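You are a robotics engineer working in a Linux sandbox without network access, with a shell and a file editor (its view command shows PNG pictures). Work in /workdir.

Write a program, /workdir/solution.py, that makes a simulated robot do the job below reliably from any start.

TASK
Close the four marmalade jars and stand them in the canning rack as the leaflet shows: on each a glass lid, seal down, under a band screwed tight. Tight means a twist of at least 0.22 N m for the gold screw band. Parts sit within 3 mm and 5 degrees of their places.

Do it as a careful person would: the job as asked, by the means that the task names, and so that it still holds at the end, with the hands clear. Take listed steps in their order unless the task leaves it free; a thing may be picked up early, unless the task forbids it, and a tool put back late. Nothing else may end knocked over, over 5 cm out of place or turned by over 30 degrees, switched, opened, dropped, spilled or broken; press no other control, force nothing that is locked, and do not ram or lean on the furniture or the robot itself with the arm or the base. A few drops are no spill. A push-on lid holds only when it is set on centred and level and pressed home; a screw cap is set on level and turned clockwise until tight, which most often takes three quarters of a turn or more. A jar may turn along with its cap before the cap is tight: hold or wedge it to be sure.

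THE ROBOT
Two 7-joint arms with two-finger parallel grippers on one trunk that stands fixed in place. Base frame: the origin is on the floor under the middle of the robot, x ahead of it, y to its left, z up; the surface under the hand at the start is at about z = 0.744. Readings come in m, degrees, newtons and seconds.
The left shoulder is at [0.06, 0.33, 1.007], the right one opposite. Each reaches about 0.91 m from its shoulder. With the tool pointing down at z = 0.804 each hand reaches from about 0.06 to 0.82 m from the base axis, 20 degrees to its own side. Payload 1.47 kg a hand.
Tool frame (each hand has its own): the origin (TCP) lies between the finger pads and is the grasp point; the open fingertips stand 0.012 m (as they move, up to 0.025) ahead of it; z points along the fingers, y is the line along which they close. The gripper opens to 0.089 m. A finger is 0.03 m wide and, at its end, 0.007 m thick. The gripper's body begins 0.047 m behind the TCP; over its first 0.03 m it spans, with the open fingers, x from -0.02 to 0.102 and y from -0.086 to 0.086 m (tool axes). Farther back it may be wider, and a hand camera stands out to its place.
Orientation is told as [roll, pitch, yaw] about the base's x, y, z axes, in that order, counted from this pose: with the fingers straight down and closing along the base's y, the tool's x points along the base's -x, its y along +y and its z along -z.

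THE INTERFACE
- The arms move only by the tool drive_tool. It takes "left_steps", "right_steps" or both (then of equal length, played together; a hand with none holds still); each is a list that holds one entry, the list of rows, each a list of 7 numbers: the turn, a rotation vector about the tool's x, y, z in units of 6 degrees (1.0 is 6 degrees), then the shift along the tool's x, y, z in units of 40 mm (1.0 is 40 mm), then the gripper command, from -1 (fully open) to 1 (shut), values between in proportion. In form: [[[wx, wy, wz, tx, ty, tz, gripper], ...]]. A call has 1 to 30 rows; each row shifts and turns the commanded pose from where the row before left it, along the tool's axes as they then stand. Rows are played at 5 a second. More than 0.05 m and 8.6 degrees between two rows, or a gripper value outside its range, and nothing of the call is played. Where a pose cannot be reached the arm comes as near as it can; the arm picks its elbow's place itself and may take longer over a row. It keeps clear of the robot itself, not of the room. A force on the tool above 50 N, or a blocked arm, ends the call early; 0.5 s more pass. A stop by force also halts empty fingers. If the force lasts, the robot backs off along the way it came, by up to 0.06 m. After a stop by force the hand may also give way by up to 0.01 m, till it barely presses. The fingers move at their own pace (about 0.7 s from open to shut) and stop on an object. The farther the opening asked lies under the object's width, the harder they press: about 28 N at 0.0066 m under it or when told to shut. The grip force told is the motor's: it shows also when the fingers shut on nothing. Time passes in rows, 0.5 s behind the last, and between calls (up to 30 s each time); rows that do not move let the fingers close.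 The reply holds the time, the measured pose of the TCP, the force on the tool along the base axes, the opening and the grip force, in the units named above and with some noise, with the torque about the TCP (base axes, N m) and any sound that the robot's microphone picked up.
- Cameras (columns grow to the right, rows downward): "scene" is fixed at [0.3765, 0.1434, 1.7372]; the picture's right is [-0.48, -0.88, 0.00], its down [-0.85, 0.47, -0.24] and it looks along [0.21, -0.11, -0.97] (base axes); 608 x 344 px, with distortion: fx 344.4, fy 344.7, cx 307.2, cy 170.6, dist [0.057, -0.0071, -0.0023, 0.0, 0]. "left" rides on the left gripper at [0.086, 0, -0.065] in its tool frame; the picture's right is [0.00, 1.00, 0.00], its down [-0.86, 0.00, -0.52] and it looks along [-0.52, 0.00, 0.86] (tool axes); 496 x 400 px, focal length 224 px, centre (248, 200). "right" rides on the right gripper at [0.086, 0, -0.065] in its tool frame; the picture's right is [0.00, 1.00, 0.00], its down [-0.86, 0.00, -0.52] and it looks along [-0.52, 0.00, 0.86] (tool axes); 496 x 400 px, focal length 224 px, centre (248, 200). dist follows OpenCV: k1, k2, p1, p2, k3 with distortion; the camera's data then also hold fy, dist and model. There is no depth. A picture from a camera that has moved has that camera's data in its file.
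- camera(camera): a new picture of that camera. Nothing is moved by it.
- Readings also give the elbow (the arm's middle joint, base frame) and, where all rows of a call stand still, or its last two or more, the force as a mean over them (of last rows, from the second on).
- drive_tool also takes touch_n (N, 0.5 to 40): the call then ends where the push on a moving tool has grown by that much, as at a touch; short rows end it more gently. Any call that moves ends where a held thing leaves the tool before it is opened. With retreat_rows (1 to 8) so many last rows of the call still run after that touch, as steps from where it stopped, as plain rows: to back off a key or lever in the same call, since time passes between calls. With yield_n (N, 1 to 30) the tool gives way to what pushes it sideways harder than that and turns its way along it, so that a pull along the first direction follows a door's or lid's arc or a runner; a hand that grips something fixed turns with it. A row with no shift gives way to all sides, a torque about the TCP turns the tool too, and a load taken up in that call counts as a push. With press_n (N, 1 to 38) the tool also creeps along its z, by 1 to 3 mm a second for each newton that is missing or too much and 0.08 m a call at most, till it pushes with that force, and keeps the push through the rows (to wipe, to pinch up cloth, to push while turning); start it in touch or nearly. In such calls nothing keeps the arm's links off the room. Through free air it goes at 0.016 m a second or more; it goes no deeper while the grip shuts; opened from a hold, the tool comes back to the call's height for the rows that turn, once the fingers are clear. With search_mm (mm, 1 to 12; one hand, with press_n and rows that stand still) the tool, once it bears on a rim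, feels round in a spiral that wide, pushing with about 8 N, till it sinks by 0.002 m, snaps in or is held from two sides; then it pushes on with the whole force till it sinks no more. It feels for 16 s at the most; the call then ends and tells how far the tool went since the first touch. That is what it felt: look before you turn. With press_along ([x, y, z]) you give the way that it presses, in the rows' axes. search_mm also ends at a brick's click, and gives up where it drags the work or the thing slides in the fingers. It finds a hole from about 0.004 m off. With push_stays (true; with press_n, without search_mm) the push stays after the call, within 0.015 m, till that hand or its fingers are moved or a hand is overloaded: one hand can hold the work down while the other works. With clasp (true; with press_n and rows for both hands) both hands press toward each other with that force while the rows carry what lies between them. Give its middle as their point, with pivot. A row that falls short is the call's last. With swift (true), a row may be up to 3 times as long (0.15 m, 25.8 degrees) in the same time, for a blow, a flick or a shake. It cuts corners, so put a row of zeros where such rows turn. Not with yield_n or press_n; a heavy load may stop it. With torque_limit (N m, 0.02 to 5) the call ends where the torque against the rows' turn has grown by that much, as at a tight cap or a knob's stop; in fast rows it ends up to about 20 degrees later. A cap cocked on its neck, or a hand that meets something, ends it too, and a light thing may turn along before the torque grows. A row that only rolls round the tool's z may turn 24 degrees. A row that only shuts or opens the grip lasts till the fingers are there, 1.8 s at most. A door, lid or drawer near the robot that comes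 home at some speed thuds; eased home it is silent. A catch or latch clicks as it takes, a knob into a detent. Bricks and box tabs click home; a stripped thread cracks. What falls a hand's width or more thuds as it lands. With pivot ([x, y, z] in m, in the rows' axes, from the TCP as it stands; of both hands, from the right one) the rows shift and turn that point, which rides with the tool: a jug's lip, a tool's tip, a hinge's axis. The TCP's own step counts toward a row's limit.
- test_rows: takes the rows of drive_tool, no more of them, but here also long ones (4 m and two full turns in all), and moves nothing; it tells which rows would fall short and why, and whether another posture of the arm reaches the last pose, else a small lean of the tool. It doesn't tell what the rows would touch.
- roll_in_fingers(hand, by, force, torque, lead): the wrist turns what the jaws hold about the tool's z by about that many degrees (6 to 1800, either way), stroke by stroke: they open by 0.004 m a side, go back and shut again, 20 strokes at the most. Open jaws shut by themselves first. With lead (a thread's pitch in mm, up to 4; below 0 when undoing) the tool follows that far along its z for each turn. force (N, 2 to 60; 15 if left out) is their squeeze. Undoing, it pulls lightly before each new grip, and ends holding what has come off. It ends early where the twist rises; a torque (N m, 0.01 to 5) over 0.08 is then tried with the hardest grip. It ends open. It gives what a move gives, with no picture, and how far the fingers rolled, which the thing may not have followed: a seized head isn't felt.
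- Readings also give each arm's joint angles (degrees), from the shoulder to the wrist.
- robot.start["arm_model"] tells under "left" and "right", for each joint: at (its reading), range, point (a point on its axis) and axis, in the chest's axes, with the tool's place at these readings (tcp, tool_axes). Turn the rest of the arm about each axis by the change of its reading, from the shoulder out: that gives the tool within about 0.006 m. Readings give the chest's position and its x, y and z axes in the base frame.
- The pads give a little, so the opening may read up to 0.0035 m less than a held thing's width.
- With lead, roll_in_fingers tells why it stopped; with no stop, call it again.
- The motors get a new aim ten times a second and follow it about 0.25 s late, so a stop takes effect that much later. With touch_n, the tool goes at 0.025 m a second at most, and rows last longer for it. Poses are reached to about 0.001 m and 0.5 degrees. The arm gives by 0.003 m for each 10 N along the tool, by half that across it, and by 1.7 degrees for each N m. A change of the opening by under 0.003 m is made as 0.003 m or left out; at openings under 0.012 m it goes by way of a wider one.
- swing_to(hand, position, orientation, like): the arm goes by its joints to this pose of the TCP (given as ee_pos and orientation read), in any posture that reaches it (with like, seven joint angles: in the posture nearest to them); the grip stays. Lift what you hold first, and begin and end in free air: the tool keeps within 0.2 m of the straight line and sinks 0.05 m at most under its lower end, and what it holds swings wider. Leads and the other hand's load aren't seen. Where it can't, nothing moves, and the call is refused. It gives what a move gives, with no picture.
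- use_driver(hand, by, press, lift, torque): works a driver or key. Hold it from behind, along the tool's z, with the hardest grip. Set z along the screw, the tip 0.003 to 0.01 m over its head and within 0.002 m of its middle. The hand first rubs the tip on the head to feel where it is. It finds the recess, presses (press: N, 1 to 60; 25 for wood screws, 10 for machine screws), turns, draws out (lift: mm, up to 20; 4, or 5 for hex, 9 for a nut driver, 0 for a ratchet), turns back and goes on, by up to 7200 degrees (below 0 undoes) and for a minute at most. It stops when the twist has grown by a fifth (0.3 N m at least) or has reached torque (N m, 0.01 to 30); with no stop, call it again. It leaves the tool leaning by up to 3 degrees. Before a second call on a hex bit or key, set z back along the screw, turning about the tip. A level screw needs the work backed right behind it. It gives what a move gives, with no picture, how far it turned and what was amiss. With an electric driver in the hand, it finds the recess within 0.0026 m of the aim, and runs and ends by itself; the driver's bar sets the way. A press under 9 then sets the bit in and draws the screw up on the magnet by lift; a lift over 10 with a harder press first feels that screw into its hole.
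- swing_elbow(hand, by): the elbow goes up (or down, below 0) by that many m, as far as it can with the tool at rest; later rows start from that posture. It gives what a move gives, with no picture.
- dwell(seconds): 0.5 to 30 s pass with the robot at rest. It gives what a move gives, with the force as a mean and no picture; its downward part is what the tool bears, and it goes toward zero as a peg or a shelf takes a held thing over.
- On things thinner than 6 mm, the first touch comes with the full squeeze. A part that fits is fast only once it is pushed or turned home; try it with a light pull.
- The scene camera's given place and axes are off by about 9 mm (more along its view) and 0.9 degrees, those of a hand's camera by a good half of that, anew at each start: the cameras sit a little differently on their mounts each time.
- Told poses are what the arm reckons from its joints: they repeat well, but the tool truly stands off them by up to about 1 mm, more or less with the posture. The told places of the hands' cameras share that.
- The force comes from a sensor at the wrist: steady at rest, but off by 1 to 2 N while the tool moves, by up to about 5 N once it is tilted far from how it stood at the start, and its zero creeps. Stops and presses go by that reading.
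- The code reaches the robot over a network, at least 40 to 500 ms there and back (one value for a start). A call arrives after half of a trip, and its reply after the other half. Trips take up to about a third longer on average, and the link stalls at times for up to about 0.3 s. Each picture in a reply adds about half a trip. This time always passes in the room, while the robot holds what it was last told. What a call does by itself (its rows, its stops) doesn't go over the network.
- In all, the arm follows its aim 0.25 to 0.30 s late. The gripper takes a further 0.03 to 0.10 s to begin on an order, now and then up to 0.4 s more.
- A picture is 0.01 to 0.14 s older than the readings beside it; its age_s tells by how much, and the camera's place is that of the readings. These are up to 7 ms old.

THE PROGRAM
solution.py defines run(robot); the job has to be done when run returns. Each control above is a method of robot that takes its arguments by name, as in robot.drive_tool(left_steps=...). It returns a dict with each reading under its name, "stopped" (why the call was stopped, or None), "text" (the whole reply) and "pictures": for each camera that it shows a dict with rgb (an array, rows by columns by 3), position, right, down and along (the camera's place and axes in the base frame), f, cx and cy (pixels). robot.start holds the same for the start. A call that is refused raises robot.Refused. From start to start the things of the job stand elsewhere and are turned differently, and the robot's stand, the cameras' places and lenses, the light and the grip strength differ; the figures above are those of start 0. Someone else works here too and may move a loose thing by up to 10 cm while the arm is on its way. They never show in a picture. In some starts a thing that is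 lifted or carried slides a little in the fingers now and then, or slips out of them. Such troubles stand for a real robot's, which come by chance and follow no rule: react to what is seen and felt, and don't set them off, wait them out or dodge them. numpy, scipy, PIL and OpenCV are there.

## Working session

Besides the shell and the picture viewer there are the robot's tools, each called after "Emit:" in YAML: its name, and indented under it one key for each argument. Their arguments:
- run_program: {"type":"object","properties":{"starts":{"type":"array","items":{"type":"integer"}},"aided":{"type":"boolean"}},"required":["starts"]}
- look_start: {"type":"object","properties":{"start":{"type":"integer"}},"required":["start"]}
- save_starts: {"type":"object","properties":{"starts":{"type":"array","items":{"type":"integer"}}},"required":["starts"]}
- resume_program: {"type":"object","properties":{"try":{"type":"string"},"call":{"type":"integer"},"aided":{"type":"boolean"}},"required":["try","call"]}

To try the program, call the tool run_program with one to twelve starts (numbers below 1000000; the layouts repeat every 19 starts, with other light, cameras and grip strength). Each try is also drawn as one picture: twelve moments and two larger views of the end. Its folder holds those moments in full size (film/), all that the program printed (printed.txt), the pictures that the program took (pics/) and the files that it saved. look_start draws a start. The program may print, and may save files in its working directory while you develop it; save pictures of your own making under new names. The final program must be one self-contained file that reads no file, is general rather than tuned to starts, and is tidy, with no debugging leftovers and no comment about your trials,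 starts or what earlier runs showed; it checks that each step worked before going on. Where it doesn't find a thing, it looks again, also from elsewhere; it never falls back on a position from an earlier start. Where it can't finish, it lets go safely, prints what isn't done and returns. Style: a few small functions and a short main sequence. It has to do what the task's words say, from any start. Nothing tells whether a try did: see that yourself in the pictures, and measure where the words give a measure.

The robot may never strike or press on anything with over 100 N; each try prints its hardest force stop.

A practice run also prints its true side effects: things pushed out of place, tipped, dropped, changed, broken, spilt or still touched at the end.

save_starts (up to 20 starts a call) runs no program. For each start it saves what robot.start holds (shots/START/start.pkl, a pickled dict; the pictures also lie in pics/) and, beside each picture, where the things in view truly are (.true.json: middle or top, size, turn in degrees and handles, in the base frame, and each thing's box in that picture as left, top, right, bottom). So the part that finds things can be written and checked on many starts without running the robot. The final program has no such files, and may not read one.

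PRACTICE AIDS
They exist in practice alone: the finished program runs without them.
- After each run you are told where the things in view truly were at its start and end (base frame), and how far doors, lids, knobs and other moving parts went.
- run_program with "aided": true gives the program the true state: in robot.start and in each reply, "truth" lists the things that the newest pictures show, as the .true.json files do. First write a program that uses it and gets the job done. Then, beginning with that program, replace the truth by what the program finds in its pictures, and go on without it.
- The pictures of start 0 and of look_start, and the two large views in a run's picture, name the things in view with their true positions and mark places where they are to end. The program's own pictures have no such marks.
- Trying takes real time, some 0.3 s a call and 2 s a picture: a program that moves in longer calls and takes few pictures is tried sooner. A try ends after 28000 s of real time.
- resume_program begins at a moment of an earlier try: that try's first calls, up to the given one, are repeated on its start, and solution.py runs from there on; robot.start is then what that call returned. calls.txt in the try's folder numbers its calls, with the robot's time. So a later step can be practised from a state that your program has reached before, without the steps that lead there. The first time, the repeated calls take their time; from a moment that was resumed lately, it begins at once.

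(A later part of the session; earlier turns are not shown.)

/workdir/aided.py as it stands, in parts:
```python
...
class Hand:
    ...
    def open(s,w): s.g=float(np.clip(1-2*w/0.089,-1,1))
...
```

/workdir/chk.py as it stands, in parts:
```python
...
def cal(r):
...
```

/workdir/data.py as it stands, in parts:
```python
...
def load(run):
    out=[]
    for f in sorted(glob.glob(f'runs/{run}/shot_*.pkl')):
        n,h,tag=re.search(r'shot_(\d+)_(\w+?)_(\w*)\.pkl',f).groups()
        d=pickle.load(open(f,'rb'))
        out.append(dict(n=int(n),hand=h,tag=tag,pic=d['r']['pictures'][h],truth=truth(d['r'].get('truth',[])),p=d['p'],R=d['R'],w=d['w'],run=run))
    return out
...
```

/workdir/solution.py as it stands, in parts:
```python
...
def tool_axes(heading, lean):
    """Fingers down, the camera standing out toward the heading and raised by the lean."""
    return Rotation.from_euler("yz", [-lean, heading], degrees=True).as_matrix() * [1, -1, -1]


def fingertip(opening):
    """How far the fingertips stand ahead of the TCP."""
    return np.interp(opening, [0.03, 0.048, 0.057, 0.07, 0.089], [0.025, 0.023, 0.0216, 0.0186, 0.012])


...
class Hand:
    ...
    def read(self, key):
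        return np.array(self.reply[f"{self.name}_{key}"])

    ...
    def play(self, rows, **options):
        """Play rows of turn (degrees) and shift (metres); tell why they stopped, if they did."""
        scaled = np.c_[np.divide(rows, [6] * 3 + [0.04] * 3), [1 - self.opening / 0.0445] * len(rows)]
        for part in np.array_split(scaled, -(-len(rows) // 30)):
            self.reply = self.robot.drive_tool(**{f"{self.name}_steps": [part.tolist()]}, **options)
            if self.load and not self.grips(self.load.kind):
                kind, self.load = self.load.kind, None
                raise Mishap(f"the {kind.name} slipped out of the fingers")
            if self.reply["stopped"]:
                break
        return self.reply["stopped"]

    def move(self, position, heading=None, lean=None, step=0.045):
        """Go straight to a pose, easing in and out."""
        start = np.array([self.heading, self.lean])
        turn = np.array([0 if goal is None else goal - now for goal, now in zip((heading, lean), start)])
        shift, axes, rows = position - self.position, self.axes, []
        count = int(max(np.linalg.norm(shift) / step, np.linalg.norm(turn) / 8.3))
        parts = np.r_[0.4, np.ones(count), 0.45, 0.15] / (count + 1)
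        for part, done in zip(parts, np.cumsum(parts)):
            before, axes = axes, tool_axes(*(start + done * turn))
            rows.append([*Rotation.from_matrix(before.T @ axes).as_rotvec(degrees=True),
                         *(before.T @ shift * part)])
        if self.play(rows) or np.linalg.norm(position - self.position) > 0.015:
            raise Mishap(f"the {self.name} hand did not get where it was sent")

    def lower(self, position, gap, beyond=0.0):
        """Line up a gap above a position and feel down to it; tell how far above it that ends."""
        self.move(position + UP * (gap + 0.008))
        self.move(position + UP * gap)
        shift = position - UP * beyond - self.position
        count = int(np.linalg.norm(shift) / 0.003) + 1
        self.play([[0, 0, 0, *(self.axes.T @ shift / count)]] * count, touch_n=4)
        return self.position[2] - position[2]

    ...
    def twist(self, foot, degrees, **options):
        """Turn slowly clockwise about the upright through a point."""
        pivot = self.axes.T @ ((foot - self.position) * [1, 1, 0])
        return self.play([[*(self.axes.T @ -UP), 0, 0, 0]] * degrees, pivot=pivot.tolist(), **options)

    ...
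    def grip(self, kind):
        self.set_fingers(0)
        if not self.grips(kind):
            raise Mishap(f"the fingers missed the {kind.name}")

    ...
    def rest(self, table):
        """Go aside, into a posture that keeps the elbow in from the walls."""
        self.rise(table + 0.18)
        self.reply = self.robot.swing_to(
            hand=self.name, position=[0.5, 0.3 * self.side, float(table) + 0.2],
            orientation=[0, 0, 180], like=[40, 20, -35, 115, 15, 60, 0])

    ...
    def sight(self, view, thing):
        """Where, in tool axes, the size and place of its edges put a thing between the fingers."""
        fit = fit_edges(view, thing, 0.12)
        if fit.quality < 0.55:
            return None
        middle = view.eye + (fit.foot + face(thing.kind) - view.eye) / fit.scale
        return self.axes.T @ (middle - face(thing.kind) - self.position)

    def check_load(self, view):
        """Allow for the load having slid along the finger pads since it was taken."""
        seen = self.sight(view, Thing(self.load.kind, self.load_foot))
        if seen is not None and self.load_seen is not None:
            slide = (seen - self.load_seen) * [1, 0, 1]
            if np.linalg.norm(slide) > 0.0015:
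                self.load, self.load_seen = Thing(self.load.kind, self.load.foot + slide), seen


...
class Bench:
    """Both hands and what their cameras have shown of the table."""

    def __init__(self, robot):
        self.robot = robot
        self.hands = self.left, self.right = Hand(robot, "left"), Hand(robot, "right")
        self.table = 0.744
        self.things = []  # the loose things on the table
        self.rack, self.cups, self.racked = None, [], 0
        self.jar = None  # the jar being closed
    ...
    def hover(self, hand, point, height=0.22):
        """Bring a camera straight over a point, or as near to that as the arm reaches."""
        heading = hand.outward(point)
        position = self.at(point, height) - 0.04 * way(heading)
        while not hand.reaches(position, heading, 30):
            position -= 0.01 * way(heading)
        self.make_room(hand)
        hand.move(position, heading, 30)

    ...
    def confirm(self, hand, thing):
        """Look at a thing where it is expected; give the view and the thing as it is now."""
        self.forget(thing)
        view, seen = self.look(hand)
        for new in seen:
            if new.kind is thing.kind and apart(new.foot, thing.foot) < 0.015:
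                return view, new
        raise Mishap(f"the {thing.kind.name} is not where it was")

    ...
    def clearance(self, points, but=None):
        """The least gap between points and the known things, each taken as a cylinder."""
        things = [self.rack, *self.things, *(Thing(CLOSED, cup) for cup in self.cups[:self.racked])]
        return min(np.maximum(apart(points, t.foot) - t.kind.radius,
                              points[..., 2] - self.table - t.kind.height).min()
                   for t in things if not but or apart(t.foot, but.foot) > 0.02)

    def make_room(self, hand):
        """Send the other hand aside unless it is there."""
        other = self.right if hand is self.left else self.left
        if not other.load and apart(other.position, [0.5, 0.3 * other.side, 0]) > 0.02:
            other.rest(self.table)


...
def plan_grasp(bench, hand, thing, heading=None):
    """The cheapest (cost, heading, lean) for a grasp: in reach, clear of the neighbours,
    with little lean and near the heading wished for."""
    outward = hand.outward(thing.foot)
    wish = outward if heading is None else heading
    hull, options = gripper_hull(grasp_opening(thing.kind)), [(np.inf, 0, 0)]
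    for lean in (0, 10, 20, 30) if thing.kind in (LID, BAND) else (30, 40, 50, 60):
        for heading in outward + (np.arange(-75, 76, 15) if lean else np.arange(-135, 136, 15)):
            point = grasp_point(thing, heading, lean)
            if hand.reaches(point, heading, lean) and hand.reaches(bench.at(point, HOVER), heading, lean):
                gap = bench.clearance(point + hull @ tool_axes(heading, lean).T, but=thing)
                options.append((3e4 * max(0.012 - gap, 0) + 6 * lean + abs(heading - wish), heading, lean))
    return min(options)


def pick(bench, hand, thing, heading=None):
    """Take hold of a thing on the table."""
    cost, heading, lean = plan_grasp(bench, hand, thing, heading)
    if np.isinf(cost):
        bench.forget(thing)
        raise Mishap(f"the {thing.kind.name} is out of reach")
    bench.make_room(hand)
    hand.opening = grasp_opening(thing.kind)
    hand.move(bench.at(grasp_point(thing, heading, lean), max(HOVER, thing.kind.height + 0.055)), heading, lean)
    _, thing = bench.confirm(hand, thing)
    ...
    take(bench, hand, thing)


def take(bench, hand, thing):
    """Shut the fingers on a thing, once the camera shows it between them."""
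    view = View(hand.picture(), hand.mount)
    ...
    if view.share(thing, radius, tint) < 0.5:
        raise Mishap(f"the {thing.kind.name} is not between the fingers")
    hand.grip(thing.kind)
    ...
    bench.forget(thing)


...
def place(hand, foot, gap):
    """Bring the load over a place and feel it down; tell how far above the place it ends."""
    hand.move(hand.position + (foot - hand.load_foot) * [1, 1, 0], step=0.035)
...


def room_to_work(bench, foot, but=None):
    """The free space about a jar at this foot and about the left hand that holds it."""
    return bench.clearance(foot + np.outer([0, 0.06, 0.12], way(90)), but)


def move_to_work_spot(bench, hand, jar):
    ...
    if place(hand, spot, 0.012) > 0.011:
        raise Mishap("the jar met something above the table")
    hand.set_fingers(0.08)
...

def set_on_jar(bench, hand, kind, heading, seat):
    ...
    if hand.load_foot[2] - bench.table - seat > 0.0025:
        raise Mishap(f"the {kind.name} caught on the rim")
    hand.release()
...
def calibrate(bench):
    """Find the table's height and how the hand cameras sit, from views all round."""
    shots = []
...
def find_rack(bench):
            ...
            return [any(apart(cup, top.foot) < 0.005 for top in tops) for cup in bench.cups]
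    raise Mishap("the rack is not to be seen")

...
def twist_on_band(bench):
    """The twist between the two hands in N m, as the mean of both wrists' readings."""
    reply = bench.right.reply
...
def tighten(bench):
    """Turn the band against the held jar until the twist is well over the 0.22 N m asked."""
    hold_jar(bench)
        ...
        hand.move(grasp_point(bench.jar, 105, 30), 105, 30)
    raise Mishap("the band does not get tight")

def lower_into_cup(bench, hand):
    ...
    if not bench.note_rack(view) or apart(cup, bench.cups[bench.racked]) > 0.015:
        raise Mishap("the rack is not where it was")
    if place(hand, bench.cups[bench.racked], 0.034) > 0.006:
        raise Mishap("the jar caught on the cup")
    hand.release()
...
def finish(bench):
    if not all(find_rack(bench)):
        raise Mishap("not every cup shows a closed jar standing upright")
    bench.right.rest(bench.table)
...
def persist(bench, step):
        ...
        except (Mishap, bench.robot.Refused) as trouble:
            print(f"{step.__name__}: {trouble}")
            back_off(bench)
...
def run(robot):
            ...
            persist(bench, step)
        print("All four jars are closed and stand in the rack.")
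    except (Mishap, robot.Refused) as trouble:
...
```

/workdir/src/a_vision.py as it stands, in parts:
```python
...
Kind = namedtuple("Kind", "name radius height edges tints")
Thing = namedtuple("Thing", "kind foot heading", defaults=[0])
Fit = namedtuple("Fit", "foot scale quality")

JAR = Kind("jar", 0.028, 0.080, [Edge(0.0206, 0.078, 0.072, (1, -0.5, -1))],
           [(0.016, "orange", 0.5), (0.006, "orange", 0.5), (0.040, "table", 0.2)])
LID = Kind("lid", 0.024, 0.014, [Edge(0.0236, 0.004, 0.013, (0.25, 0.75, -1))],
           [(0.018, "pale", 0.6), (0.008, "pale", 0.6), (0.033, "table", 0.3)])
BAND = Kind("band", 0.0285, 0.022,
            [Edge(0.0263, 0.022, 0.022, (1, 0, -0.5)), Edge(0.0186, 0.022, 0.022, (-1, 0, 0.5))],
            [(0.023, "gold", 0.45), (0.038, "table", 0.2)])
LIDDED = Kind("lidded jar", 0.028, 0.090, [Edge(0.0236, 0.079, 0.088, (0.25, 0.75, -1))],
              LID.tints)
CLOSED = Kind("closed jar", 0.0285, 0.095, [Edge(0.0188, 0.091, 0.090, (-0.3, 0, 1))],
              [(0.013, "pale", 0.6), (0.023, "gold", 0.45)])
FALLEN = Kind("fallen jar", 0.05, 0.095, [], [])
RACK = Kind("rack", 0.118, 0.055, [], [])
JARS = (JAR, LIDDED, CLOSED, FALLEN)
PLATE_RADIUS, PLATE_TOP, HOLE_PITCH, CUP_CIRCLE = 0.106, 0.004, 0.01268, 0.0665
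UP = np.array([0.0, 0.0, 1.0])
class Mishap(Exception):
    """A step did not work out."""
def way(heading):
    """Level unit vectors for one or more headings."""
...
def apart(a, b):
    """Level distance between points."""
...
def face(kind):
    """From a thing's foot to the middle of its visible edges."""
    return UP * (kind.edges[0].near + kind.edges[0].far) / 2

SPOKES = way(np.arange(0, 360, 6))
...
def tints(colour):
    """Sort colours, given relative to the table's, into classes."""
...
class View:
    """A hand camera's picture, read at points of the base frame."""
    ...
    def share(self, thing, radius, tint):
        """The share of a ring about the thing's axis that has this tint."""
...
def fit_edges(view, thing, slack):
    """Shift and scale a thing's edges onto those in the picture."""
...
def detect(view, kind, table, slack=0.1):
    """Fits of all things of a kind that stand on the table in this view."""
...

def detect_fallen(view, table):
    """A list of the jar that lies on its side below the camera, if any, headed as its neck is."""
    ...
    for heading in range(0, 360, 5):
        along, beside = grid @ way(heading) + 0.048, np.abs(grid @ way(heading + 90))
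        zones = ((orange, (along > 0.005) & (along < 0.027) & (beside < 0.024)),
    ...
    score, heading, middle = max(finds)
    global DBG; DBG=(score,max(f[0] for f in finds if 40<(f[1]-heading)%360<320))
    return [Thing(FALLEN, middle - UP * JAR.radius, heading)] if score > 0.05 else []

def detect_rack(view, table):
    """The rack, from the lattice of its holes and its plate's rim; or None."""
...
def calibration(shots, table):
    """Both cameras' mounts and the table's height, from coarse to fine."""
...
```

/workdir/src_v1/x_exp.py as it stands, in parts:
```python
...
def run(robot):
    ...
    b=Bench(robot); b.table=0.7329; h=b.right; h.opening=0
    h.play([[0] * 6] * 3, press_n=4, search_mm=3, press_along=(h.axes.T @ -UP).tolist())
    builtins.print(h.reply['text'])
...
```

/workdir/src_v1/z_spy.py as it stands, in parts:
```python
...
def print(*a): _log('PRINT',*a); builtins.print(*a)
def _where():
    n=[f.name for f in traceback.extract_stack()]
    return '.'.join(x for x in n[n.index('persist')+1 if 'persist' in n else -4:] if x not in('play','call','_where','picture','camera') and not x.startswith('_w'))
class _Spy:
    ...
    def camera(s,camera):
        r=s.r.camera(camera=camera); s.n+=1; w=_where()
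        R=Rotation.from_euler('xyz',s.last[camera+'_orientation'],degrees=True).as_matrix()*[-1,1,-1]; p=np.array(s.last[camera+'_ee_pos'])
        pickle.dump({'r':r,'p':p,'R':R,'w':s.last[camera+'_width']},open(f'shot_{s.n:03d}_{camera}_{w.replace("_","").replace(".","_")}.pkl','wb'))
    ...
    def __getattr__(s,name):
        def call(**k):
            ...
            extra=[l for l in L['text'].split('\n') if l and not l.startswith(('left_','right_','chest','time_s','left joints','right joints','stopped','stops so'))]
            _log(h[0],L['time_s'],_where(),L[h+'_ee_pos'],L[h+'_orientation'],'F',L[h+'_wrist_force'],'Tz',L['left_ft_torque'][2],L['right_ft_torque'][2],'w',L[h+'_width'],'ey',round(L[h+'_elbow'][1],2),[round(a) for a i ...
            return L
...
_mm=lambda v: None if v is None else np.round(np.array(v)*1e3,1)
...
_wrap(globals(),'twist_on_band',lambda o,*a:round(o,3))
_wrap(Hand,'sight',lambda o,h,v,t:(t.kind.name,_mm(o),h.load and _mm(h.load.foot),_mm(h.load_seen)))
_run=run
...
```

```bash
cd /workdir && export OMP_NUM_THREADS=1; python3 - <<'E'
p='src/a_vision.py'; s=open(p).read()
s=s.replace('''def detect_fallen(view, table):''','''def detect_fallen(view, table, least):''')
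s=s.replace('''    global DBG; DBG=(score,max(f[0] for f in finds if 40<(f[1]-heading)%360<320))\n''','').replace("score > 0.05 else","score > least else")
s=s.replace('FALLEN = Kind("fallen jar", 0.05, 0.095, [], [])','FALLEN = Kind("fallen jar", 0.05, 0.057, [], [])')
s=s.replace('''    """From a thing's foot to the middle of its visible edges."""
    return UP * (kind.edges[0].near + kind.edges[0].far) / 2''','''    """From a thing's foot to the middle of what shows of it from above."""
    return UP * (kind.edges[0].near + kind.edges[0].far if kind.edges else kind.height) / 2''')
s=s.replace('''Fit = namedtuple("Fit", "foot scale quality")
''','''Fit = namedtuple("Fit", "foot scale quality")
# A held thing: its foot in tool axes, by the grasp and as the camera saw it then; the hand's
# lean at which it is upright; and the hand's pose when it was taken.
Load = namedtuple("Load", "kind foot seen lean origin")
''')
open(p,'w').write(s)
E
cat > src/b_hand.py <<'E'


# ---------------------------------------------------------------- moving

def tool_axes(heading, lean):
    """Fingers down, the camera standing out toward the heading and raised by the lean."""
    return Rotation.from_euler("yz", [-lean, heading], degrees=True).as_matrix() * [1, -1, -1]


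def fingertip(opening):
    """How far the fingertips stand ahead of the TCP."""
    return np.interp(opening, [0.048, 0.057, 0.07, 0.089], [0.023, 0.0216, 0.0186, 0.012])


def gripper_hull(opening):
    """Points on the fingers, the palm, the camera and the wrist, in tool axes."""
    profile = ((0, 0), (0.008, 0), (0.013, 0.025), (0.032, 0.042), (0.045, 0.062))
    fingers = [(x, side * (opening / 2 + out), fingertip(opening) - back)
               for x, side, (out, back) in product((-0.015, 0, 0.015), (-1, 1), profile)]
    palm = product((-0.02, 0.02), np.linspace(-0.06, 0.06, 5), [-0.047])
    camera = product((0.06, 0.102), (-0.025, 0, 0.025), [-0.047])
    wrist = product([-0.04], (-0.03, 0.03), (-0.1, -0.15, -0.2))
    return np.array([*fingers, *palm, *camera, *wrist])


class Hand:
    """One arm with its gripper and camera. A pose is the TCP's x, y, z, a heading and a lean."""

    def __init__(self, robot, name):
        self.robot, self.name, self.reply = robot, name, robot.start
        self.side = 1 if name == "left" else -1
        self.shoulder = np.array([0.06, 0.33 * self.side, 1.007])
        self.mount = np.zeros(6)
        self.opening = 0.089
        self.load = None

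    def read(self, key):
        return np.array(self.reply[f"{self.name}_{key}"])

    @property
    def position(self):
        return self.read("ee_pos")

    @property
    def axes(self):
        turn = Rotation.from_euler("xyz", self.read("orientation"), degrees=True)
        return turn.as_matrix() * [-1, 1, -1]

    @property
    def pose(self):
        heading = np.degrees(np.arctan2(self.axes[0, 1], -self.axes[1, 1]))
        lean = np.degrees(np.arcsin(self.axes[2, 0]))
        return np.r_[self.position, self.unwound(heading, self.position), lean]

    @property
    def load_foot(self):
        return self.position + self.axes @ self.load.foot

    def outward(self, point):
        """The heading from the shoulder to a point: the middle of the wrist's range there."""
        return np.degrees(np.arctan2(point[1] - self.shoulder[1], point[0] - self.shoulder[0]))

    def unwound(self, heading, point):
        """A heading, counted within half a turn of outward."""
        return heading - 360 * np.rint((heading - self.outward(point)) / 360)

    def reaches(self, position, heading, lean):
        along = tool_axes(heading, lean)[:, 2]
        wrist = position - 0.247 * along - self.shoulder
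        return np.hypot(wrist @ along, np.linalg.norm(np.cross(wrist, along)) - 0.076) < 0.638

    def grips(self, kind):
        return abs(self.read("width") - 2 * kind.radius) < 0.004

    def play(self, rows, **options):
        """Play rows of turn (degrees) and shift (metres); tell why they stopped, if they did."""
        grip = np.full(len(rows), 1 - self.opening / 0.0445)
        scaled = np.c_[np.divide(rows, [6] * 3 + [0.04] * 3), grip]
        for part in np.array_split(scaled, -(-len(rows) // 30)):
            self.reply = self.robot.drive_tool(**{f"{self.name}_steps": [part.tolist()]}, **options)
            if self.load and not self.grips(self.load.kind):
                kind, self.load = self.load.kind, None
                raise Mishap(f"the {kind.name} slipped out of the fingers")
            if self.reply["stopped"]:
                break
        return self.reply["stopped"]

    def follow(self, poses, step):
        """Go through poses at so many metres a row, easing in and out."""
        poses = np.vstack([self.pose, poses])
        legs = np.diff(poses, axis=0, prepend=poses[:1])
        marks = np.maximum(np.linalg.norm(legs[:, :3], axis=1) / step,
                           np.linalg.norm(legs[:, 3:], axis=1) / 8.3).cumsum()
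        stops = np.r_[0, 0.4, np.ones(int(marks[-1])), 0.45, 0.15].cumsum()
        path = np.transpose([np.interp(stops / stops[-1] * marks[-1], marks, x) for x in poses.T])
        axes = [self.axes] + [tool_axes(*pose[3:]) for pose in path[1:]]
        rows = [[*Rotation.from_matrix(now.T @ then).as_rotvec(degrees=True), *(shift @ now)]
                for now, then, shift in zip(axes, axes[1:], np.diff(path[:, :3], axis=0))]
        if self.play(rows) or np.linalg.norm(path[-1, :3] - self.position) > 0.015:
            raise Mishap(f"the {self.name} hand did not get where it was sent")

    def move(self, position, *heading_and_lean):
        """Go straight to a position, keeping the heading and the lean unless they are given."""
        pose = np.r_[position, heading_and_lean or self.pose[3:]]
        self.follow(pose, 0.025 if self.load else 0.045)

    def lower(self, position, gap, beyond=0.0):
        """Line up a gap above a position and feel down to it; tell how far above it that ends."""
        self.move(position + UP * (gap + 0.008))
        self.move(position + UP * gap)
        shift = position - UP * beyond - self.position
        count = int(np.linalg.norm(shift) / 0.003) + 1
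        self.play([[0, 0, 0, *(shift @ self.axes / count)]] * count, touch_n=4)
        return self.position[2] - position[2]

    def rise(self, z):
        if self.position[2] < z - 0.005:
            self.move(np.r_[self.position[:2], z])

    def twist(self, foot, degrees, **options):
        """Turn slowly clockwise about the upright through a point."""
        pivot = (foot - self.position) * [1, 1, 0] @ self.axes
        return self.play([[*-self.axes[2], 0, 0, 0]] * degrees, pivot=pivot.tolist(), **options)

    def set_fingers(self, opening):
        self.opening, self.load = opening, None
        self.play([[0] * 6])

    def grip(self, kind):
        self.set_fingers(0)
        if not self.grips(kind):
            raise Mishap(f"the fingers missed the {kind.name}")

    def release(self):
        self.set_fingers(max(self.opening, 0.072))

    def put_back(self):
        """Set the load down where it was taken, passing over all that is on the table."""
        position, (heading, lean) = np.split(self.load.origin, [3])
        self.rise(position[2] + 0.115)
        self.move(position + UP * 0.115, heading, lean)
        self.lower(position, 0.1, beyond=0.01)

    def rest(self, table):
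        """Go aside, into a posture that keeps the elbow in from the walls."""
        self.rise(table + 0.18)
        self.reply = self.robot.swing_to(
            hand=self.name, position=[0.5, 0.3 * self.side, float(table) + 0.2],
            orientation=[0, 0, 180], like=[40, 20, -35, 115, 15, 60, 0])

    def picture(self):
        self.play([[0] * 6])
        return self.robot.camera(camera=self.name)["pictures"][self.name]

    def view(self):
        return View(self.picture(), self.mount)

    def views(self):
        """The view from here, and on demand those from either side, where glare falls elsewhere."""
        position = self.position
        yield self.view()
        for aside in (0.04, -0.04):
            self.move(position + aside * self.axes[:, 1] + UP * 0.01)
            yield self.view()

    def sight(self, view, thing):
        """Where, in tool axes, the size and place of its edges put a thing between the fingers."""
        fit = fit_edges(view, thing, 0.12)
        if fit.quality < 0.55:
            return None
        middle = view.eye + (fit.foot + face(thing.kind) - view.eye) / fit.scale
        return (middle - face(thing.kind) - self.position) @ self.axes

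    def check_load(self, view):
        """Allow for the load having slid along the finger pads since it was taken."""
        seen = self.sight(view, Thing(self.load.kind, self.load_foot))
        if seen is not None and self.load.seen is not None:
            slide = (seen - self.load.seen) * [1, 0, 1]
            if np.linalg.norm(slide) > 0.0015:
                self.load = self.load._replace(foot=self.load.foot + slide, seen=seen)
E
cat > src/c_job.py <<'E'


# ---------------------------------------------------------------- the table and what is on it

HOVER = 0.135  # a TCP height at which the fingers clear everything on the table
LOOKOUTS = ((0.48, 0.1), (0.72, 0.25), (0.5, 0.35), (0.34, 0.05), (0.62, 0.08), (0.8, 0.35),
            (0.34, 0.25))


class Bench:
    """Both hands and what their cameras have shown of the table."""

    def __init__(self, robot):
        self.robot = robot
        self.hands = self.left, self.right = Hand(robot, "left"), Hand(robot, "right")
        self.table = 0.744
        self.things = []  # the loose things on the table
        self.rack = None
        self.filled = np.zeros(4, bool)  # for each of the rack's cups

    @property
    def cups(self):
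        """The feet of the rack's cups, the far ones first."""
        headings = self.rack.heading + np.array([45, -45, 135, -135])
        return self.rack.foot + UP * PLATE_TOP + CUP_CIRCLE * way(headings)

    def at(self, point, height):
        return np.array([point[0], point[1], self.table + height])

    def loose(self, *kinds):
        return [thing for thing in self.things if thing.kind in kinds]

    def forget(self, thing):
        self.things = [other for other in self.things if apart(other.foot, thing.foot) > 0.04]

    def note(self, thing):
        self.forget(thing)
        self.things.append(thing)
        return thing

    def note_view(self, view):
        """Bring the list of things up to date with a view; give those that it shows."""
        self.things = [old for old in self.things if view.share(old, 0.02, "table") < 0.8]
        seen = [Thing(kind, fit.foot) for kind in (CLOSED, JAR, LIDDED, BAND, LID)
                for fit in detect(view, kind, self.table)
                if apart(fit.foot, self.rack.foot) > PLATE_RADIUS]
        for thing in reversed(seen):
            self.note(thing)
        return seen

    def obstacles(self):
        return [self.rack, *self.things, *(Thing(CLOSED, cup) for cup in self.cups[self.filled])]

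    def clearance(self, points, but=None):
        """The least gap between points and the known things, each taken as a cylinder."""
        return min(np.maximum(apart(points, t.foot) - t.kind.radius,
                              points[..., 2] - t.foot[2] - t.kind.height).min()
                   for t in self.obstacles() if not but or apart(t.foot, but.foot) > 0.02)

    def skyline(self, points):
        """The top of the highest thing under or just beside each point."""
        return np.max([np.where(apart(points, t.foot) < t.kind.radius + 0.012,
                                t.foot[2] + t.kind.height, self.table)
                       for t in self.obstacles()], axis=0)

    def nearer_hand(self, thing):
        return self.left if thing.foot[1] > 0 else self.right

    def make_room(self, hand):
        """Send the other hand aside unless it is there."""
        other = self.right if hand is self.left else self.left
        if apart(other.position, [0.5, 0.3 * other.side, 0]) > 0.02:
            other.rest(self.table)

    def hover(self, hand, point, height):
        """Bring a camera straight over a point, or as near to that as the arm reaches."""
        heading = hand.outward(point)
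        position = self.at(point, height) - 0.04 * way(heading)
        while not hand.reaches(position, heading, 30):
            position -= 0.01 * way(heading)
        self.make_room(hand)
        hand.move(position, heading, 30)

    def confirm(self, hand, thing):
        """Look at a thing where it is expected; give the view and the thing as it is now."""
        for view in hand.views():
            for new in self.note_view(view):
                if new.kind is thing.kind and apart(new.foot, thing.foot) < 0.015:
                    return view, new
        raise Mishap(f"the {thing.kind.name} is not where it was")

    def examine(self, guess):
        """The jar at or near a guess, upright or not, as seen from straight above; or None."""
        hand = self.nearer_hand(guess)
        self.hover(hand, guess.foot, 0.17)
        self.forget(guess)
        for view in hand.views():
            for thing in self.note_view(view) + detect_fallen(view, self.table, 0.3):
                if thing.kind in JARS and apart(thing.foot, guess.foot) < 0.05:
                    return self.note(thing)
        return None

    def complete(self):
        """Whether all that the rest of the job needs has been found."""
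        jars, lids, bands, lidded = (len(self.loose(kind)) for kind in (JAR, LID, BAND, LIDDED))
        return len(self.loose(*JARS)) >= sum(~self.filled) and lids >= jars and bands >= jars + lidded

    def survey(self):
        """Look round the table until nothing is missing; failing that, look for a fallen jar."""
        views = []
        for (x, y), hand in product(LOOKOUTS, self.hands):
            if not self.complete():
                self.hover(hand, (x, y * hand.side), 0.22)
                views.append(hand.view())
                self.note_view(views[-1])
        for view in views:
            for guess in [] if self.complete() else detect_fallen(view, self.table, 0.1):
                if self.clearance(guess.foot) > 0:
                    self.examine(guess)

    def choose(self, kinds, cost):
        """The cheapest of the loose things of some kinds."""
        if not self.loose(*kinds):
            raise Mishap(f"no {kinds[0].name} is to be seen")
        return min(self.loose(*kinds), key=cost)


# ---------------------------------------------------------------- picking and placing

def grasp_point(thing, heading, lean):
    """The TCP's place for taking a jar by its body, or a lid or a band just above the table."""
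    if thing.kind in JARS:
        return thing.foot + UP * 0.056 - 0.012 * tool_axes(heading, lean)[:, 2]
    tilt = np.radians(lean)
    height = fingertip(2 * thing.kind.radius) * np.cos(tilt) + 0.012 * np.sin(tilt) + 0.0055
    return thing.foot + UP * height - np.tan(tilt) * (height - 0.011) * way(heading)


def grasp_opening(kind):
    return 2 * kind.radius + (0.02 if kind in JARS else 0.014)


def plan_grasp(bench, hand, thing, heading=None):
    """The cheapest (cost, heading, lean) for a grasp: in reach, clear of the neighbours,
    with little lean and near the heading wished for."""
    outward = hand.outward(thing.foot)
    wish = outward if heading is None else heading
    hull, options = gripper_hull(grasp_opening(thing.kind)), [(np.inf, 0, 0)]
    for lean in (30, 40, 50, 60) if thing.kind in JARS else (0, 10, 20, 30):
        for heading in outward + (np.arange(-75, 76, 15) if lean else np.arange(-135, 136, 15)):
            point = grasp_point(thing, heading, lean)
            if all(hand.reaches(p, heading, lean) for p in (point, bench.at(point, HOVER))):
                gap = bench.clearance(point + hull @ tool_axes(heading, lean).T, but=thing)
                cost = 3e4 * max(0.012 - gap, 0) + 6 * lean + abs(heading - wish)
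                options.append((cost, heading, lean))
    return min(options)


def reach_down(hand, position, gap, kind):
    if hand.lower(position, gap) > 0.004:
        raise Mishap(f"the fingers met something on their way to the {kind.name}")


def take(bench, hand, thing):
    """Shut the fingers on a thing, once the camera shows it between them."""
    view = hand.view()
    if view.share(thing, 0.8 * thing.kind.radius, "table") > 0.4:
        raise Mishap(f"the {thing.kind.name} is not between the fingers")
    hand.grip(thing.kind)
    foot = (thing.foot - hand.position) @ hand.axes * [1, 0, 1]
    hand.load = Load(thing.kind, foot, hand.sight(view, thing), hand.pose[4], hand.pose)
    bench.forget(thing)


def pick(bench, hand, thing, heading=None):
    """Take hold of a thing that stands on the table."""
    cost, heading, lean = plan_grasp(bench, hand, thing, heading)
    if np.isinf(cost):
        raise Mishap(f"the {thing.kind.name} is out of reach")
    bench.make_room(hand)
    hand.opening = grasp_opening(thing.kind)
    height = max(HOVER, thing.kind.height + 0.055)
    hand.move(bench.at(grasp_point(thing, heading, lean), height), heading, lean)
    _, thing = bench.confirm(hand, thing)
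    reach_down(hand, grasp_point(thing, heading, lean), min(thing.kind.height, 0.045), thing.kind)
    take(bench, hand, thing)


def pick_fallen(bench, hand, jar):
    """Take hold of a fallen jar, leaning over its neck, so that a quarter turn stands it up."""
    away = way(jar.heading) @ way(hand.outward(jar.foot)) > 0
    heading = hand.unwound(jar.heading + (0 if away else 180), jar.foot)
    lean, upright = (-25, 65) if away else (50, -40)
    hand.opening = 0.085
    hand.move(bench.at(jar.foot, HOVER), heading, lean)
    reach_down(hand, bench.at(jar.foot, 0.04), 0.045, FALLEN)
    hand.grip(JAR)
    bottom = jar.foot + UP * JAR.radius - FALLEN.radius * way(jar.heading)
    hand.load = Load(JAR, (bottom - hand.position) @ hand.axes, None, upright, hand.pose)
    bench.forget(jar)


def carry(bench, hand, goal, heading):
    """Carry the load's foot to a goal, straight or in a bow, as low as the things on the way allow."""
    load = hand.load
    end = np.r_[goal - tool_axes(heading, load.lean) @ load.foot, heading, load.lean]
    line = np.linspace(hand.pose, end, 30)
    bow = np.outer(np.sin(np.linspace(0, np.pi, 30)), [*np.cross(UP, end[:3] - hand.position), 0, 0])
    rims = np.vstack([load.kind.radius * SPOKES + UP * z for z in (0, load.kind.height)])
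    hull = np.vstack([gripper_hull(2 * load.kind.radius), load.foot + rims @ tool_axes(0, load.lean)])
    hulls = np.array([hull @ tool_axes(*pose[3:]).T for pose in line])
    routes = [line + bend * bow for bend in (0, 0.15, -0.15, 0.3, -0.3)]
    for route in routes:
        least = np.max(bench.skyline(route[:, None, :3] + hulls) - hulls[..., 2], axis=1) + 0.018
        least[-1] = max(least[-1], end[2])
        route[:, 2] = np.max(least - 2 * (apart(route[:, None], route) - 0.015).clip(0), axis=1)

    def cost(route):
        beyond_reach = sum(not hand.reaches(pose[:3], *pose[3:]) for pose in route)
        return route[:, 2].mean() + 0.1 * apart(route, line).mean() + beyond_reach

    bench.make_room(hand)
    hand.follow(min(routes, key=cost), 0.025)


def place(hand, foot, gap):
    """Bring the load over a place and feel it down; tell how far above the place it ends."""
    hand.move(hand.position + (foot - hand.load_foot) * [1, 1, 0])
    height = hand.lower(hand.position + foot - hand.load_foot, gap, beyond=0.012)
    if height < -0.01:
        raise Mishap(f"the {hand.load.kind.name} found nothing to rest on")
    return height


def room_to_work(bench, foot, but=None):
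    """The free space about a jar at this foot and about the left hand that holds it."""
    return bench.clearance(foot + np.outer([0, 0.06, 0.12], way(90)), but)


def work_spots(bench):
    """Places between the arms, in front of where the parts lie."""
    return [bench.at(point, 0) for point in product(np.arange(0.32, 0.41, 0.02),
                                                    np.arange(-0.06, 0.07, 0.02))]


def stand_on_work_spot(bench, hand):
    """Stand the held jar on the freest work spot, and look at it there."""
    kind, lean = hand.load.kind, hand.load.lean
    spot = max(work_spots(bench),
               key=lambda p: min(room_to_work(bench, p), 0.065) + 0.1 * (p[0] - abs(p[1])))
    heading = hand.outward(spot) if 0 < lean < 45 else -90 * np.sign(lean) * hand.side
    carry(bench, hand, spot, heading)
    if place(hand, spot, 0.014) > 0.012:
        raise Mishap("the jar met something above the table")
    hand.set_fingers(0.08)
    hand.rise(bench.table + HOVER)
    return Thing(kind, spot)


def set_on_jar(bench, hand, kind, jar, heading, seat):
    """Fetch a lid or a band and lower it onto a jar, down to the height of its seat."""
    part = bench.choose([kind], lambda t: plan_grasp(bench, hand, t, heading)[0]
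                        + 300 * apart(t.foot, jar.foot))
    pick(bench, hand, part, heading)
    carry(bench, hand, jar.foot - 0.06 * way(heading) + UP * 0.105, heading)
    view, jar = bench.confirm(hand, jar)
    hand.check_load(view)
    place(hand, jar.foot + UP * seat, jar.kind.height - seat + 0.005)
    for search in ({}, {"search_mm": 3}, None):
        if hand.load_foot[2] - bench.table < seat + 0.0025:
            break
        if search is None:
            raise Mishap(f"the {kind.name} caught on the rim")
        hand.play([[0] * 6] * 5, press_n=3, press_along=list(-hand.axes[2]), **search)
    foot = bench.at(hand.load_foot, 0)
    hand.release()
    return foot


def band_grasp(jar):
    return jar.foot + UP * 0.0835 - 0.01 * tool_axes(105, 30)[:, 2]


def twist_on_band(bench):
    """The twist between the two hands in N m, as the mean of both wrists' readings."""
    reply = bench.right.reply
    return (reply["right_ft_torque"][2] - reply["left_ft_torque"][2]) / 2


# ---------------------------------------------------------------- the steps of the job

def calibrate(bench):
    """Find the table's height and how the hand cameras sit, from views all round."""
    shots = []
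    for camera, hand in enumerate(bench.hands):
        bench.make_room(hand)
        hand.rest(bench.table)
        for x, y, height, turn, lean in ((0.68, 0.24, 0.24, 0, 30), (0.56, 0, 0.15, 0, 30),
                                         (0.52, 0.07, 0.17, -130, 0), (0.52, 0.07, 0.15, -45, 0),
                                         (0.52, 0.07, 0.17, 45, 0), (0.52, 0.07, 0.15, 130, 0)):
            position = bench.at((x, y * hand.side), height)
            hand.move(position, hand.outward(position) + turn * hand.side, lean)
            shots.append((camera, hand.picture()))
    bench.left.mount, bench.right.mount, bench.table = calibration(shots, bench.table)


def look_at_rack(bench):
    """Find the rack; tell for each cup whether a closed jar is seen standing upright in it."""
    x, y = bench.rack.foot[:2] if bench.rack else (0.7, 0)
    rack, seen = None, np.zeros(4, bool)
    for ahead, aside in ((-0.04, 0), (-0.08, 0.08), (-0.08, -0.08), (0.05, 0)):
        bench.hover(bench.right, (x + ahead, y + aside), 0.18)
        view = bench.right.view()
        rack = detect_rack(view, bench.table) or rack
        if rack:
            bench.rack = rack
            for top in detect(view, CLOSED, bench.table + PLATE_TOP, slack=0.04):
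                seen |= apart(bench.cups, top.foot) < 0.005
            bench.filled |= seen
            if all(seen == bench.filled):
                break
    if not rack:
        raise Mishap("the rack is not to be seen")
    return seen


def fetch_jar(bench):
    """Bring the jar that is furthest along, or else the nearest, upright to a work spot."""
    bench.survey()
    jar = bench.examine(bench.choose(JARS, lambda t: (t.kind not in (LIDDED, CLOSED),
                                                      apart(t.foot, work_spots(bench)).min())))
    if jar and (jar.kind is FALLEN or apart(jar.foot, work_spots(bench)).min() > 0.02
                or room_to_work(bench, jar.foot, but=jar) < 0.035):
        hand = bench.nearer_hand(jar)
        (pick_fallen if jar.kind is FALLEN else pick)(bench, hand, jar)
        jar = bench.examine(stand_on_work_spot(bench, hand))
    if not jar or jar.kind is FALLEN:
        raise Mishap("the jar does not stand where it should")
    return jar


def put_on_lid(bench, jar):
    return bench.note(Thing(LIDDED, set_on_jar(bench, bench.left, LID, jar, -90, seat=0.075)))


def put_on_band(bench, jar):
    """Set a band on and spin it down its thread until the jar turns along."""
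    hand = bench.right
    foot = set_on_jar(bench, hand, BAND, jar, 110, seat=0.074)
    for _ in range(2):
        hand.move(foot + UP * 0.099, hand.outward(foot) + 128, 0)
        hand.grip(BAND)
        hand.play([[0, 0, 16, 0, 0, 0]] * 16, press_n=6, torque_limit=0.2)
        hand.release()
    hand.rise(bench.table + 0.15)
    return bench.note(Thing(CLOSED, foot))


def hold_jar(bench, jar):
    """Hold the jar's body with the left hand, and bring the right one's fingers round its band."""
    left, right = bench.hands
    bench.make_room(right)
    right.opening, left.opening = 0.078, 0.085
    right.move(bench.at(jar.foot - 0.08 * way(105), 0.15), 105, 30)
    left.move(bench.at(jar.foot + 0.05 * way(90), 0.145), 90, -45)
    _, jar = bench.confirm(right, jar)
    reach_down(left, jar.foot + 0.0125 * way(90) + UP * 0.044, 0.075, JAR)
    left.grip(JAR)
    _, jar = bench.confirm(right, jar)
    right.move(bench.at(band_grasp(jar), 0.14))
    reach_down(right, band_grasp(jar), 0.025, BAND)
    return jar


def tighten(bench, jar):
    """Turn the band against the held jar until the twist is well over the 0.22 N m asked."""
    hand, unloaded = bench.right, twist_on_band(bench)
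    for _ in range(20):
        hand.grip(BAND)
        if hand.twist(jar.foot, 30, torque_limit=0.35):
            for _ in range(10):
                hand.twist(jar.foot, 1)
                if twist_on_band(bench) - unloaded > 0.45:
                    return
        hand.release()
        hand.move(band_grasp(jar), 105, 30)
    raise Mishap("the band does not get tight")


def stand_in_rack(bench, jar):
    """Take the jar over from the left hand and stand it in the next free cup."""
    hand, cup = bench.right, bench.filled.argmin()
    take(bench, hand, jar)
    bench.left.set_fingers(0.085)
    bench.left.move(bench.at(jar.foot + 0.06 * way(90), 0.13))
    heading = hand.outward(bench.cups[cup])
    for short in (0.06, 0.1, 0.03):
        carry(bench, hand, bench.cups[cup] - short * way(heading) + UP * RACK.height, heading)
        view, before = hand.view(), bench.cups[cup]
        rack = detect_rack(view, bench.table)
        bench.rack = rack or bench.rack
        if rack and apart(before, bench.cups[cup]) < 0.01:
            break
    else:
        raise Mishap("the rack is not where it was")
    hand.check_load(view)
    if place(hand, bench.cups[cup], 0.034) > 0.006:
        raise Mishap("the jar caught on the cup")
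    bench.filled[cup] = True
    hand.release()
    hand.rise(bench.table + 0.15)


def close_next_jar(bench):
    look_at_rack(bench)
    if all(bench.filled):
        return
    jar = fetch_jar(bench)
    if jar.kind is JAR:
        jar = put_on_lid(bench, jar)
    if jar.kind is LIDDED:
        jar = put_on_band(bench, jar)
    jar = hold_jar(bench, jar)
    tighten(bench, jar)
    stand_in_rack(bench, jar)


def finish(bench):
    if not all(look_at_rack(bench)):
        raise Mishap("not every cup shows a closed jar standing upright")
    bench.right.rest(bench.table)


def back_off(bench):
    """Put back what is carried, open both hands and lift them clear."""
    bench.things = []
    for hand in reversed(bench.hands):
        if hand.load:
            hand.put_back()
        hand.release()
        hand.rise(bench.table + 0.15)


def attempt(bench, step):
    """Do a step; tell whether it worked."""
    try:
        step(bench)
        return True
    except (Mishap, bench.robot.Refused) as trouble:
        print(f"{step.__name__}: {trouble}")
        return False


def persist(bench, step):
    """Do a step, beginning it anew with empty hands when something goes amiss."""
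    for _ in range(7):
        if attempt(bench, step):
            return True
        if not (attempt(bench, back_off) or attempt(bench, back_off)):
            break
    return False


def run(robot):
    bench = Bench(robot)
    if all(persist(bench, step) for step in (calibrate, *[close_next_jar] * 4, finish)):
        print("All four jars are closed and stand in the rack.")
    else:
        print(f"Not done: {sum(~bench.filled)} of the four jars are not closed and in the rack.")
E
python3 - <<'E'
p='/workdir/src/z_spy.py'; s=open(p).read()
s=s.replace("n.index('persist')+1 if 'persist' in n","n.index('attempt')+1 if 'attempt' in n").replace("('play','call',","('close_next_jar','follow','views','view','play','call',").replace("_mm(h.load_seen)","h.load and _mm(h.load.seen)")
open(p,'w').write(s)
p='/workdir/src/a_vision.py'; s=open(p).read()
s=s.replace('FALLEN = Kind("fallen jar", 0.05,','FALLEN = Kind("fallen jar", 0.048,').replace("way(heading) + 0.048","way(heading) + FALLEN.radius")
open(p,'w').write(s)
E
./mk z_spy
```

```text
(no output)
```

```bash
cd /workdir && export OMP_NUM_THREADS=1; python3 - <<'E'
p='src/c_job.py'; s=open(p).read()
s=s.replace('''    return [bench.at(point, 0) for point in product(np.arange(0.32, 0.41, 0.02),
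                                                    np.arange(-0.06, 0.07, 0.02))]''','''    return [bench.at((bench.rack.foot[0] - back, y), 0)
            for back, y in product((0.31, 0.33, 0.35, 0.37), np.arange(-0.06, 0.07, 0.02))]''')
s=s.replace('''view.share(thing, 0.8 * thing.kind.radius, "table") > 0.4''','''view.share(thing, thing.kind.tints[0][0], "table") > 0.2''')
s=s.replace('''    for search in ({}, {"search_mm": 3}, None):
        if hand.load_foot[2] - bench.table < seat + 0.0025:
            break
        if search is None:
            raise Mishap(f"the {kind.name} caught on the rim")
        hand.play([[0] * 6] * 5, press_n=3, press_along=list(-hand.axes[2]), **search)
''','''    too_high = bench.table + seat + 0.0025
    for search in ({}, {"search_mm": 3}):
        if hand.load_foot[2] > too_high:
            hand.play([[0] * 6] * 5, press_n=4, press_along=(-hand.axes[2]).tolist(), **search)
    if hand.load_foot[2] > too_high:
        raise Mishap(f"the {kind.name} caught on the rim")
''')
s=s.replace('''    if not all(look_at_rack(bench)):
        raise Mishap("not every''','''    bench.filled = look_at_rack(bench)
    if not all(bench.filled):
        raise Mishap("not every''')
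open(p,'w').write(s)
E
cat > t3.py <<'E'
from chk import *
D=collections.defaultdict(list)
for r in [g[5:] for a in sys.argv[1:] for g in sorted(glob.glob(f'runs/{a}*'))]:
    S=load(r); M,T=cal(r)
    for s in S:
        if not s['tag'].endswith('take'): continue
        k={'fetchj':JAR,'putonl':LID,'putonb':BAND}.get(s['tag'][:6],CLOSED)
        v=View(s['pic'],M[s['hand']]); c=[p for kk,p,_,_ in s['truth'] if apart(p,s['p'])<.02]
        p=c[0] if c else s['p']
        D[k.name,bool(c)].append(max(v.share(Thing(k,np.r_[p[:2],T]+.0015*way(a)),k.tints[0][0],'table') for a in (0,90,180,270)))
for k,a in D.items(): print(k,len(a),np.sort(a)[-5:])
E
python3 t3.py 016 013
cat > mkexp <<'E'
#!/usr/bin/env python3
import sys,os
from chk import *
M,T=cal(sys.argv[1])
open('src/x_cal.py','w').write(f'''
def calibrate(bench):
    bench.left.mount=np.array({M['left'].tolist()}); bench.right.mount=np.array({M['right'].tolist()}); bench.table={T}
    back_off(bench)
''')
os.system('./mk z_spy x_cal '+' '.join(sys.argv[2:]))
E
chmod +x mkexp; ./mkexp 016_start11; grep -E " 54[0-9]\.. s" runs/016_start11/calls.txt;  grep -E " 33[0-3]\.. s" runs/016_start16/calls.txt
```

```text
('jar', True) 66 [0. 0. 0. 0. 0.]
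('lid', True) 66 [0.    0.    0.017 0.017 0.033]
('band', True) 65 [0. 0. 0. 0. 0.]
('closed jar', True) 64 [0. 0. 0. 0. 0.]
('band', False) 2 [1. 1.]
('lid', False) 1 [1.]
('jar', False) 1 [1.]
267 540.1 s swing_to
268 541.9 s drive_tool
269 543.6 s drive_tool
270 544.8 s drive_tool
271 547.9 s drive_tool
272 549.0 s drive_tool
273 549.4 s camera
175 330.6 s drive_tool
176 332.2 s drive_tool
177 333.5 s drive_tool
```

Emit:
resume_program:
  try: "016_start11"
  call: 268
  aided: true

```text
start 11: the program ran to its end; ended at 1223 s after 345 calls; force stops 0; side effects: none; picture: runs/017_start11/film.png
truly, at the start (base frame, m): canning rack middle [0.694, -0.012, 0.774], turned -97.0 degrees; marmalade jar middle [0.84, 0.271, 0.786], turned -97.0 degrees; glass jar lid middle [0.512, 0.05, 0.753], turned -125.0 degrees; marmalade jar middle [0.731, 0.184, 0.786], turned -77.0 degrees; glass jar lid middle [0.603, 0.175, 0.753], turned -89.0 degrees; marmalade jar middle [0.727, -0.19, 0.786], turned -73.0 degrees; glass jar lid middle [0.517, 0.149, 0.753], turned -111.0 degrees; marmalade jar middle [0.719, -0.305, 0.786], turned -76.0 degrees; glass jar lid middle [0.563, 0.256, 0.753], turned -113.0 degrees; gold screw band middle [0.507, -0.046, 0.757], turned -114.0 degrees; gold screw band middle [0.596, -0.176, 0.757], turned -95.0 degrees; gold screw band middle [0.577, -0.272, 0.757], turned -112.0 degrees; gold screw band middle [0.493, -0.167, 0.757], turned -74.0 degrees
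truly, at the end (base frame, m): canning rack middle [0.694, -0.011, 0.774], turned -97.0 degrees; marmalade jar middle [0.641, -0.053, 0.79], turned 81.0 degrees; glass jar lid middle [0.747, 0.029, 0.832], turned 85.0 degrees; marmalade jar middle [0.653, 0.04, 0.79], turned 120.0 degrees; glass jar lid middle [0.653, 0.04, 0.832], turned 110.0 degrees; marmalade jar middle [0.747, 0.03, 0.79], turned -173.0 degrees; glass jar lid middle [0.736, -0.064, 0.832], turned 170.0 degrees; marmalade jar middle [0.736, -0.064, 0.79], turned -119.0 degrees; glass jar lid middle [0.642, -0.053, 0.832], turned 102.0 degrees; gold screw band middle [0.641, -0.053, 0.83], turned 75.0 degrees; gold screw band middle [0.736, -0.064, 0.83], turned 84.0 degrees; gold screw band middle [0.653, 0.04, 0.83], turned -11.0 degrees; gold screw band middle [0.747, 0.03, 0.83], turned 56.0 degrees
All four jars are closed and stand in the rack.
```

```bash
cd /workdir && cat > L <<'E'
#!/bin/sh
sed -n "$2p" /workdir/runs/$1*/log.txt | sed -E 's/ Tz [^w]* w / w /; s/ ey [^ ]*//; s/np.float64//; s/array//g' | cut -c1-${3:-200}
E
chmod +x L; ./S 017; grep -n pick_fallen runs/017*/log.txt | head -1 | cut -c1-20
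```

```text
== 017_start11 ey 0.44 {'jar': (-2.5, 0.1), 'clos': (-0.0, 0.4), 'lid': (0.3, 0.4), 'band': (-0.3, -0.1)}
68:r 671.3 fetch_jar
```

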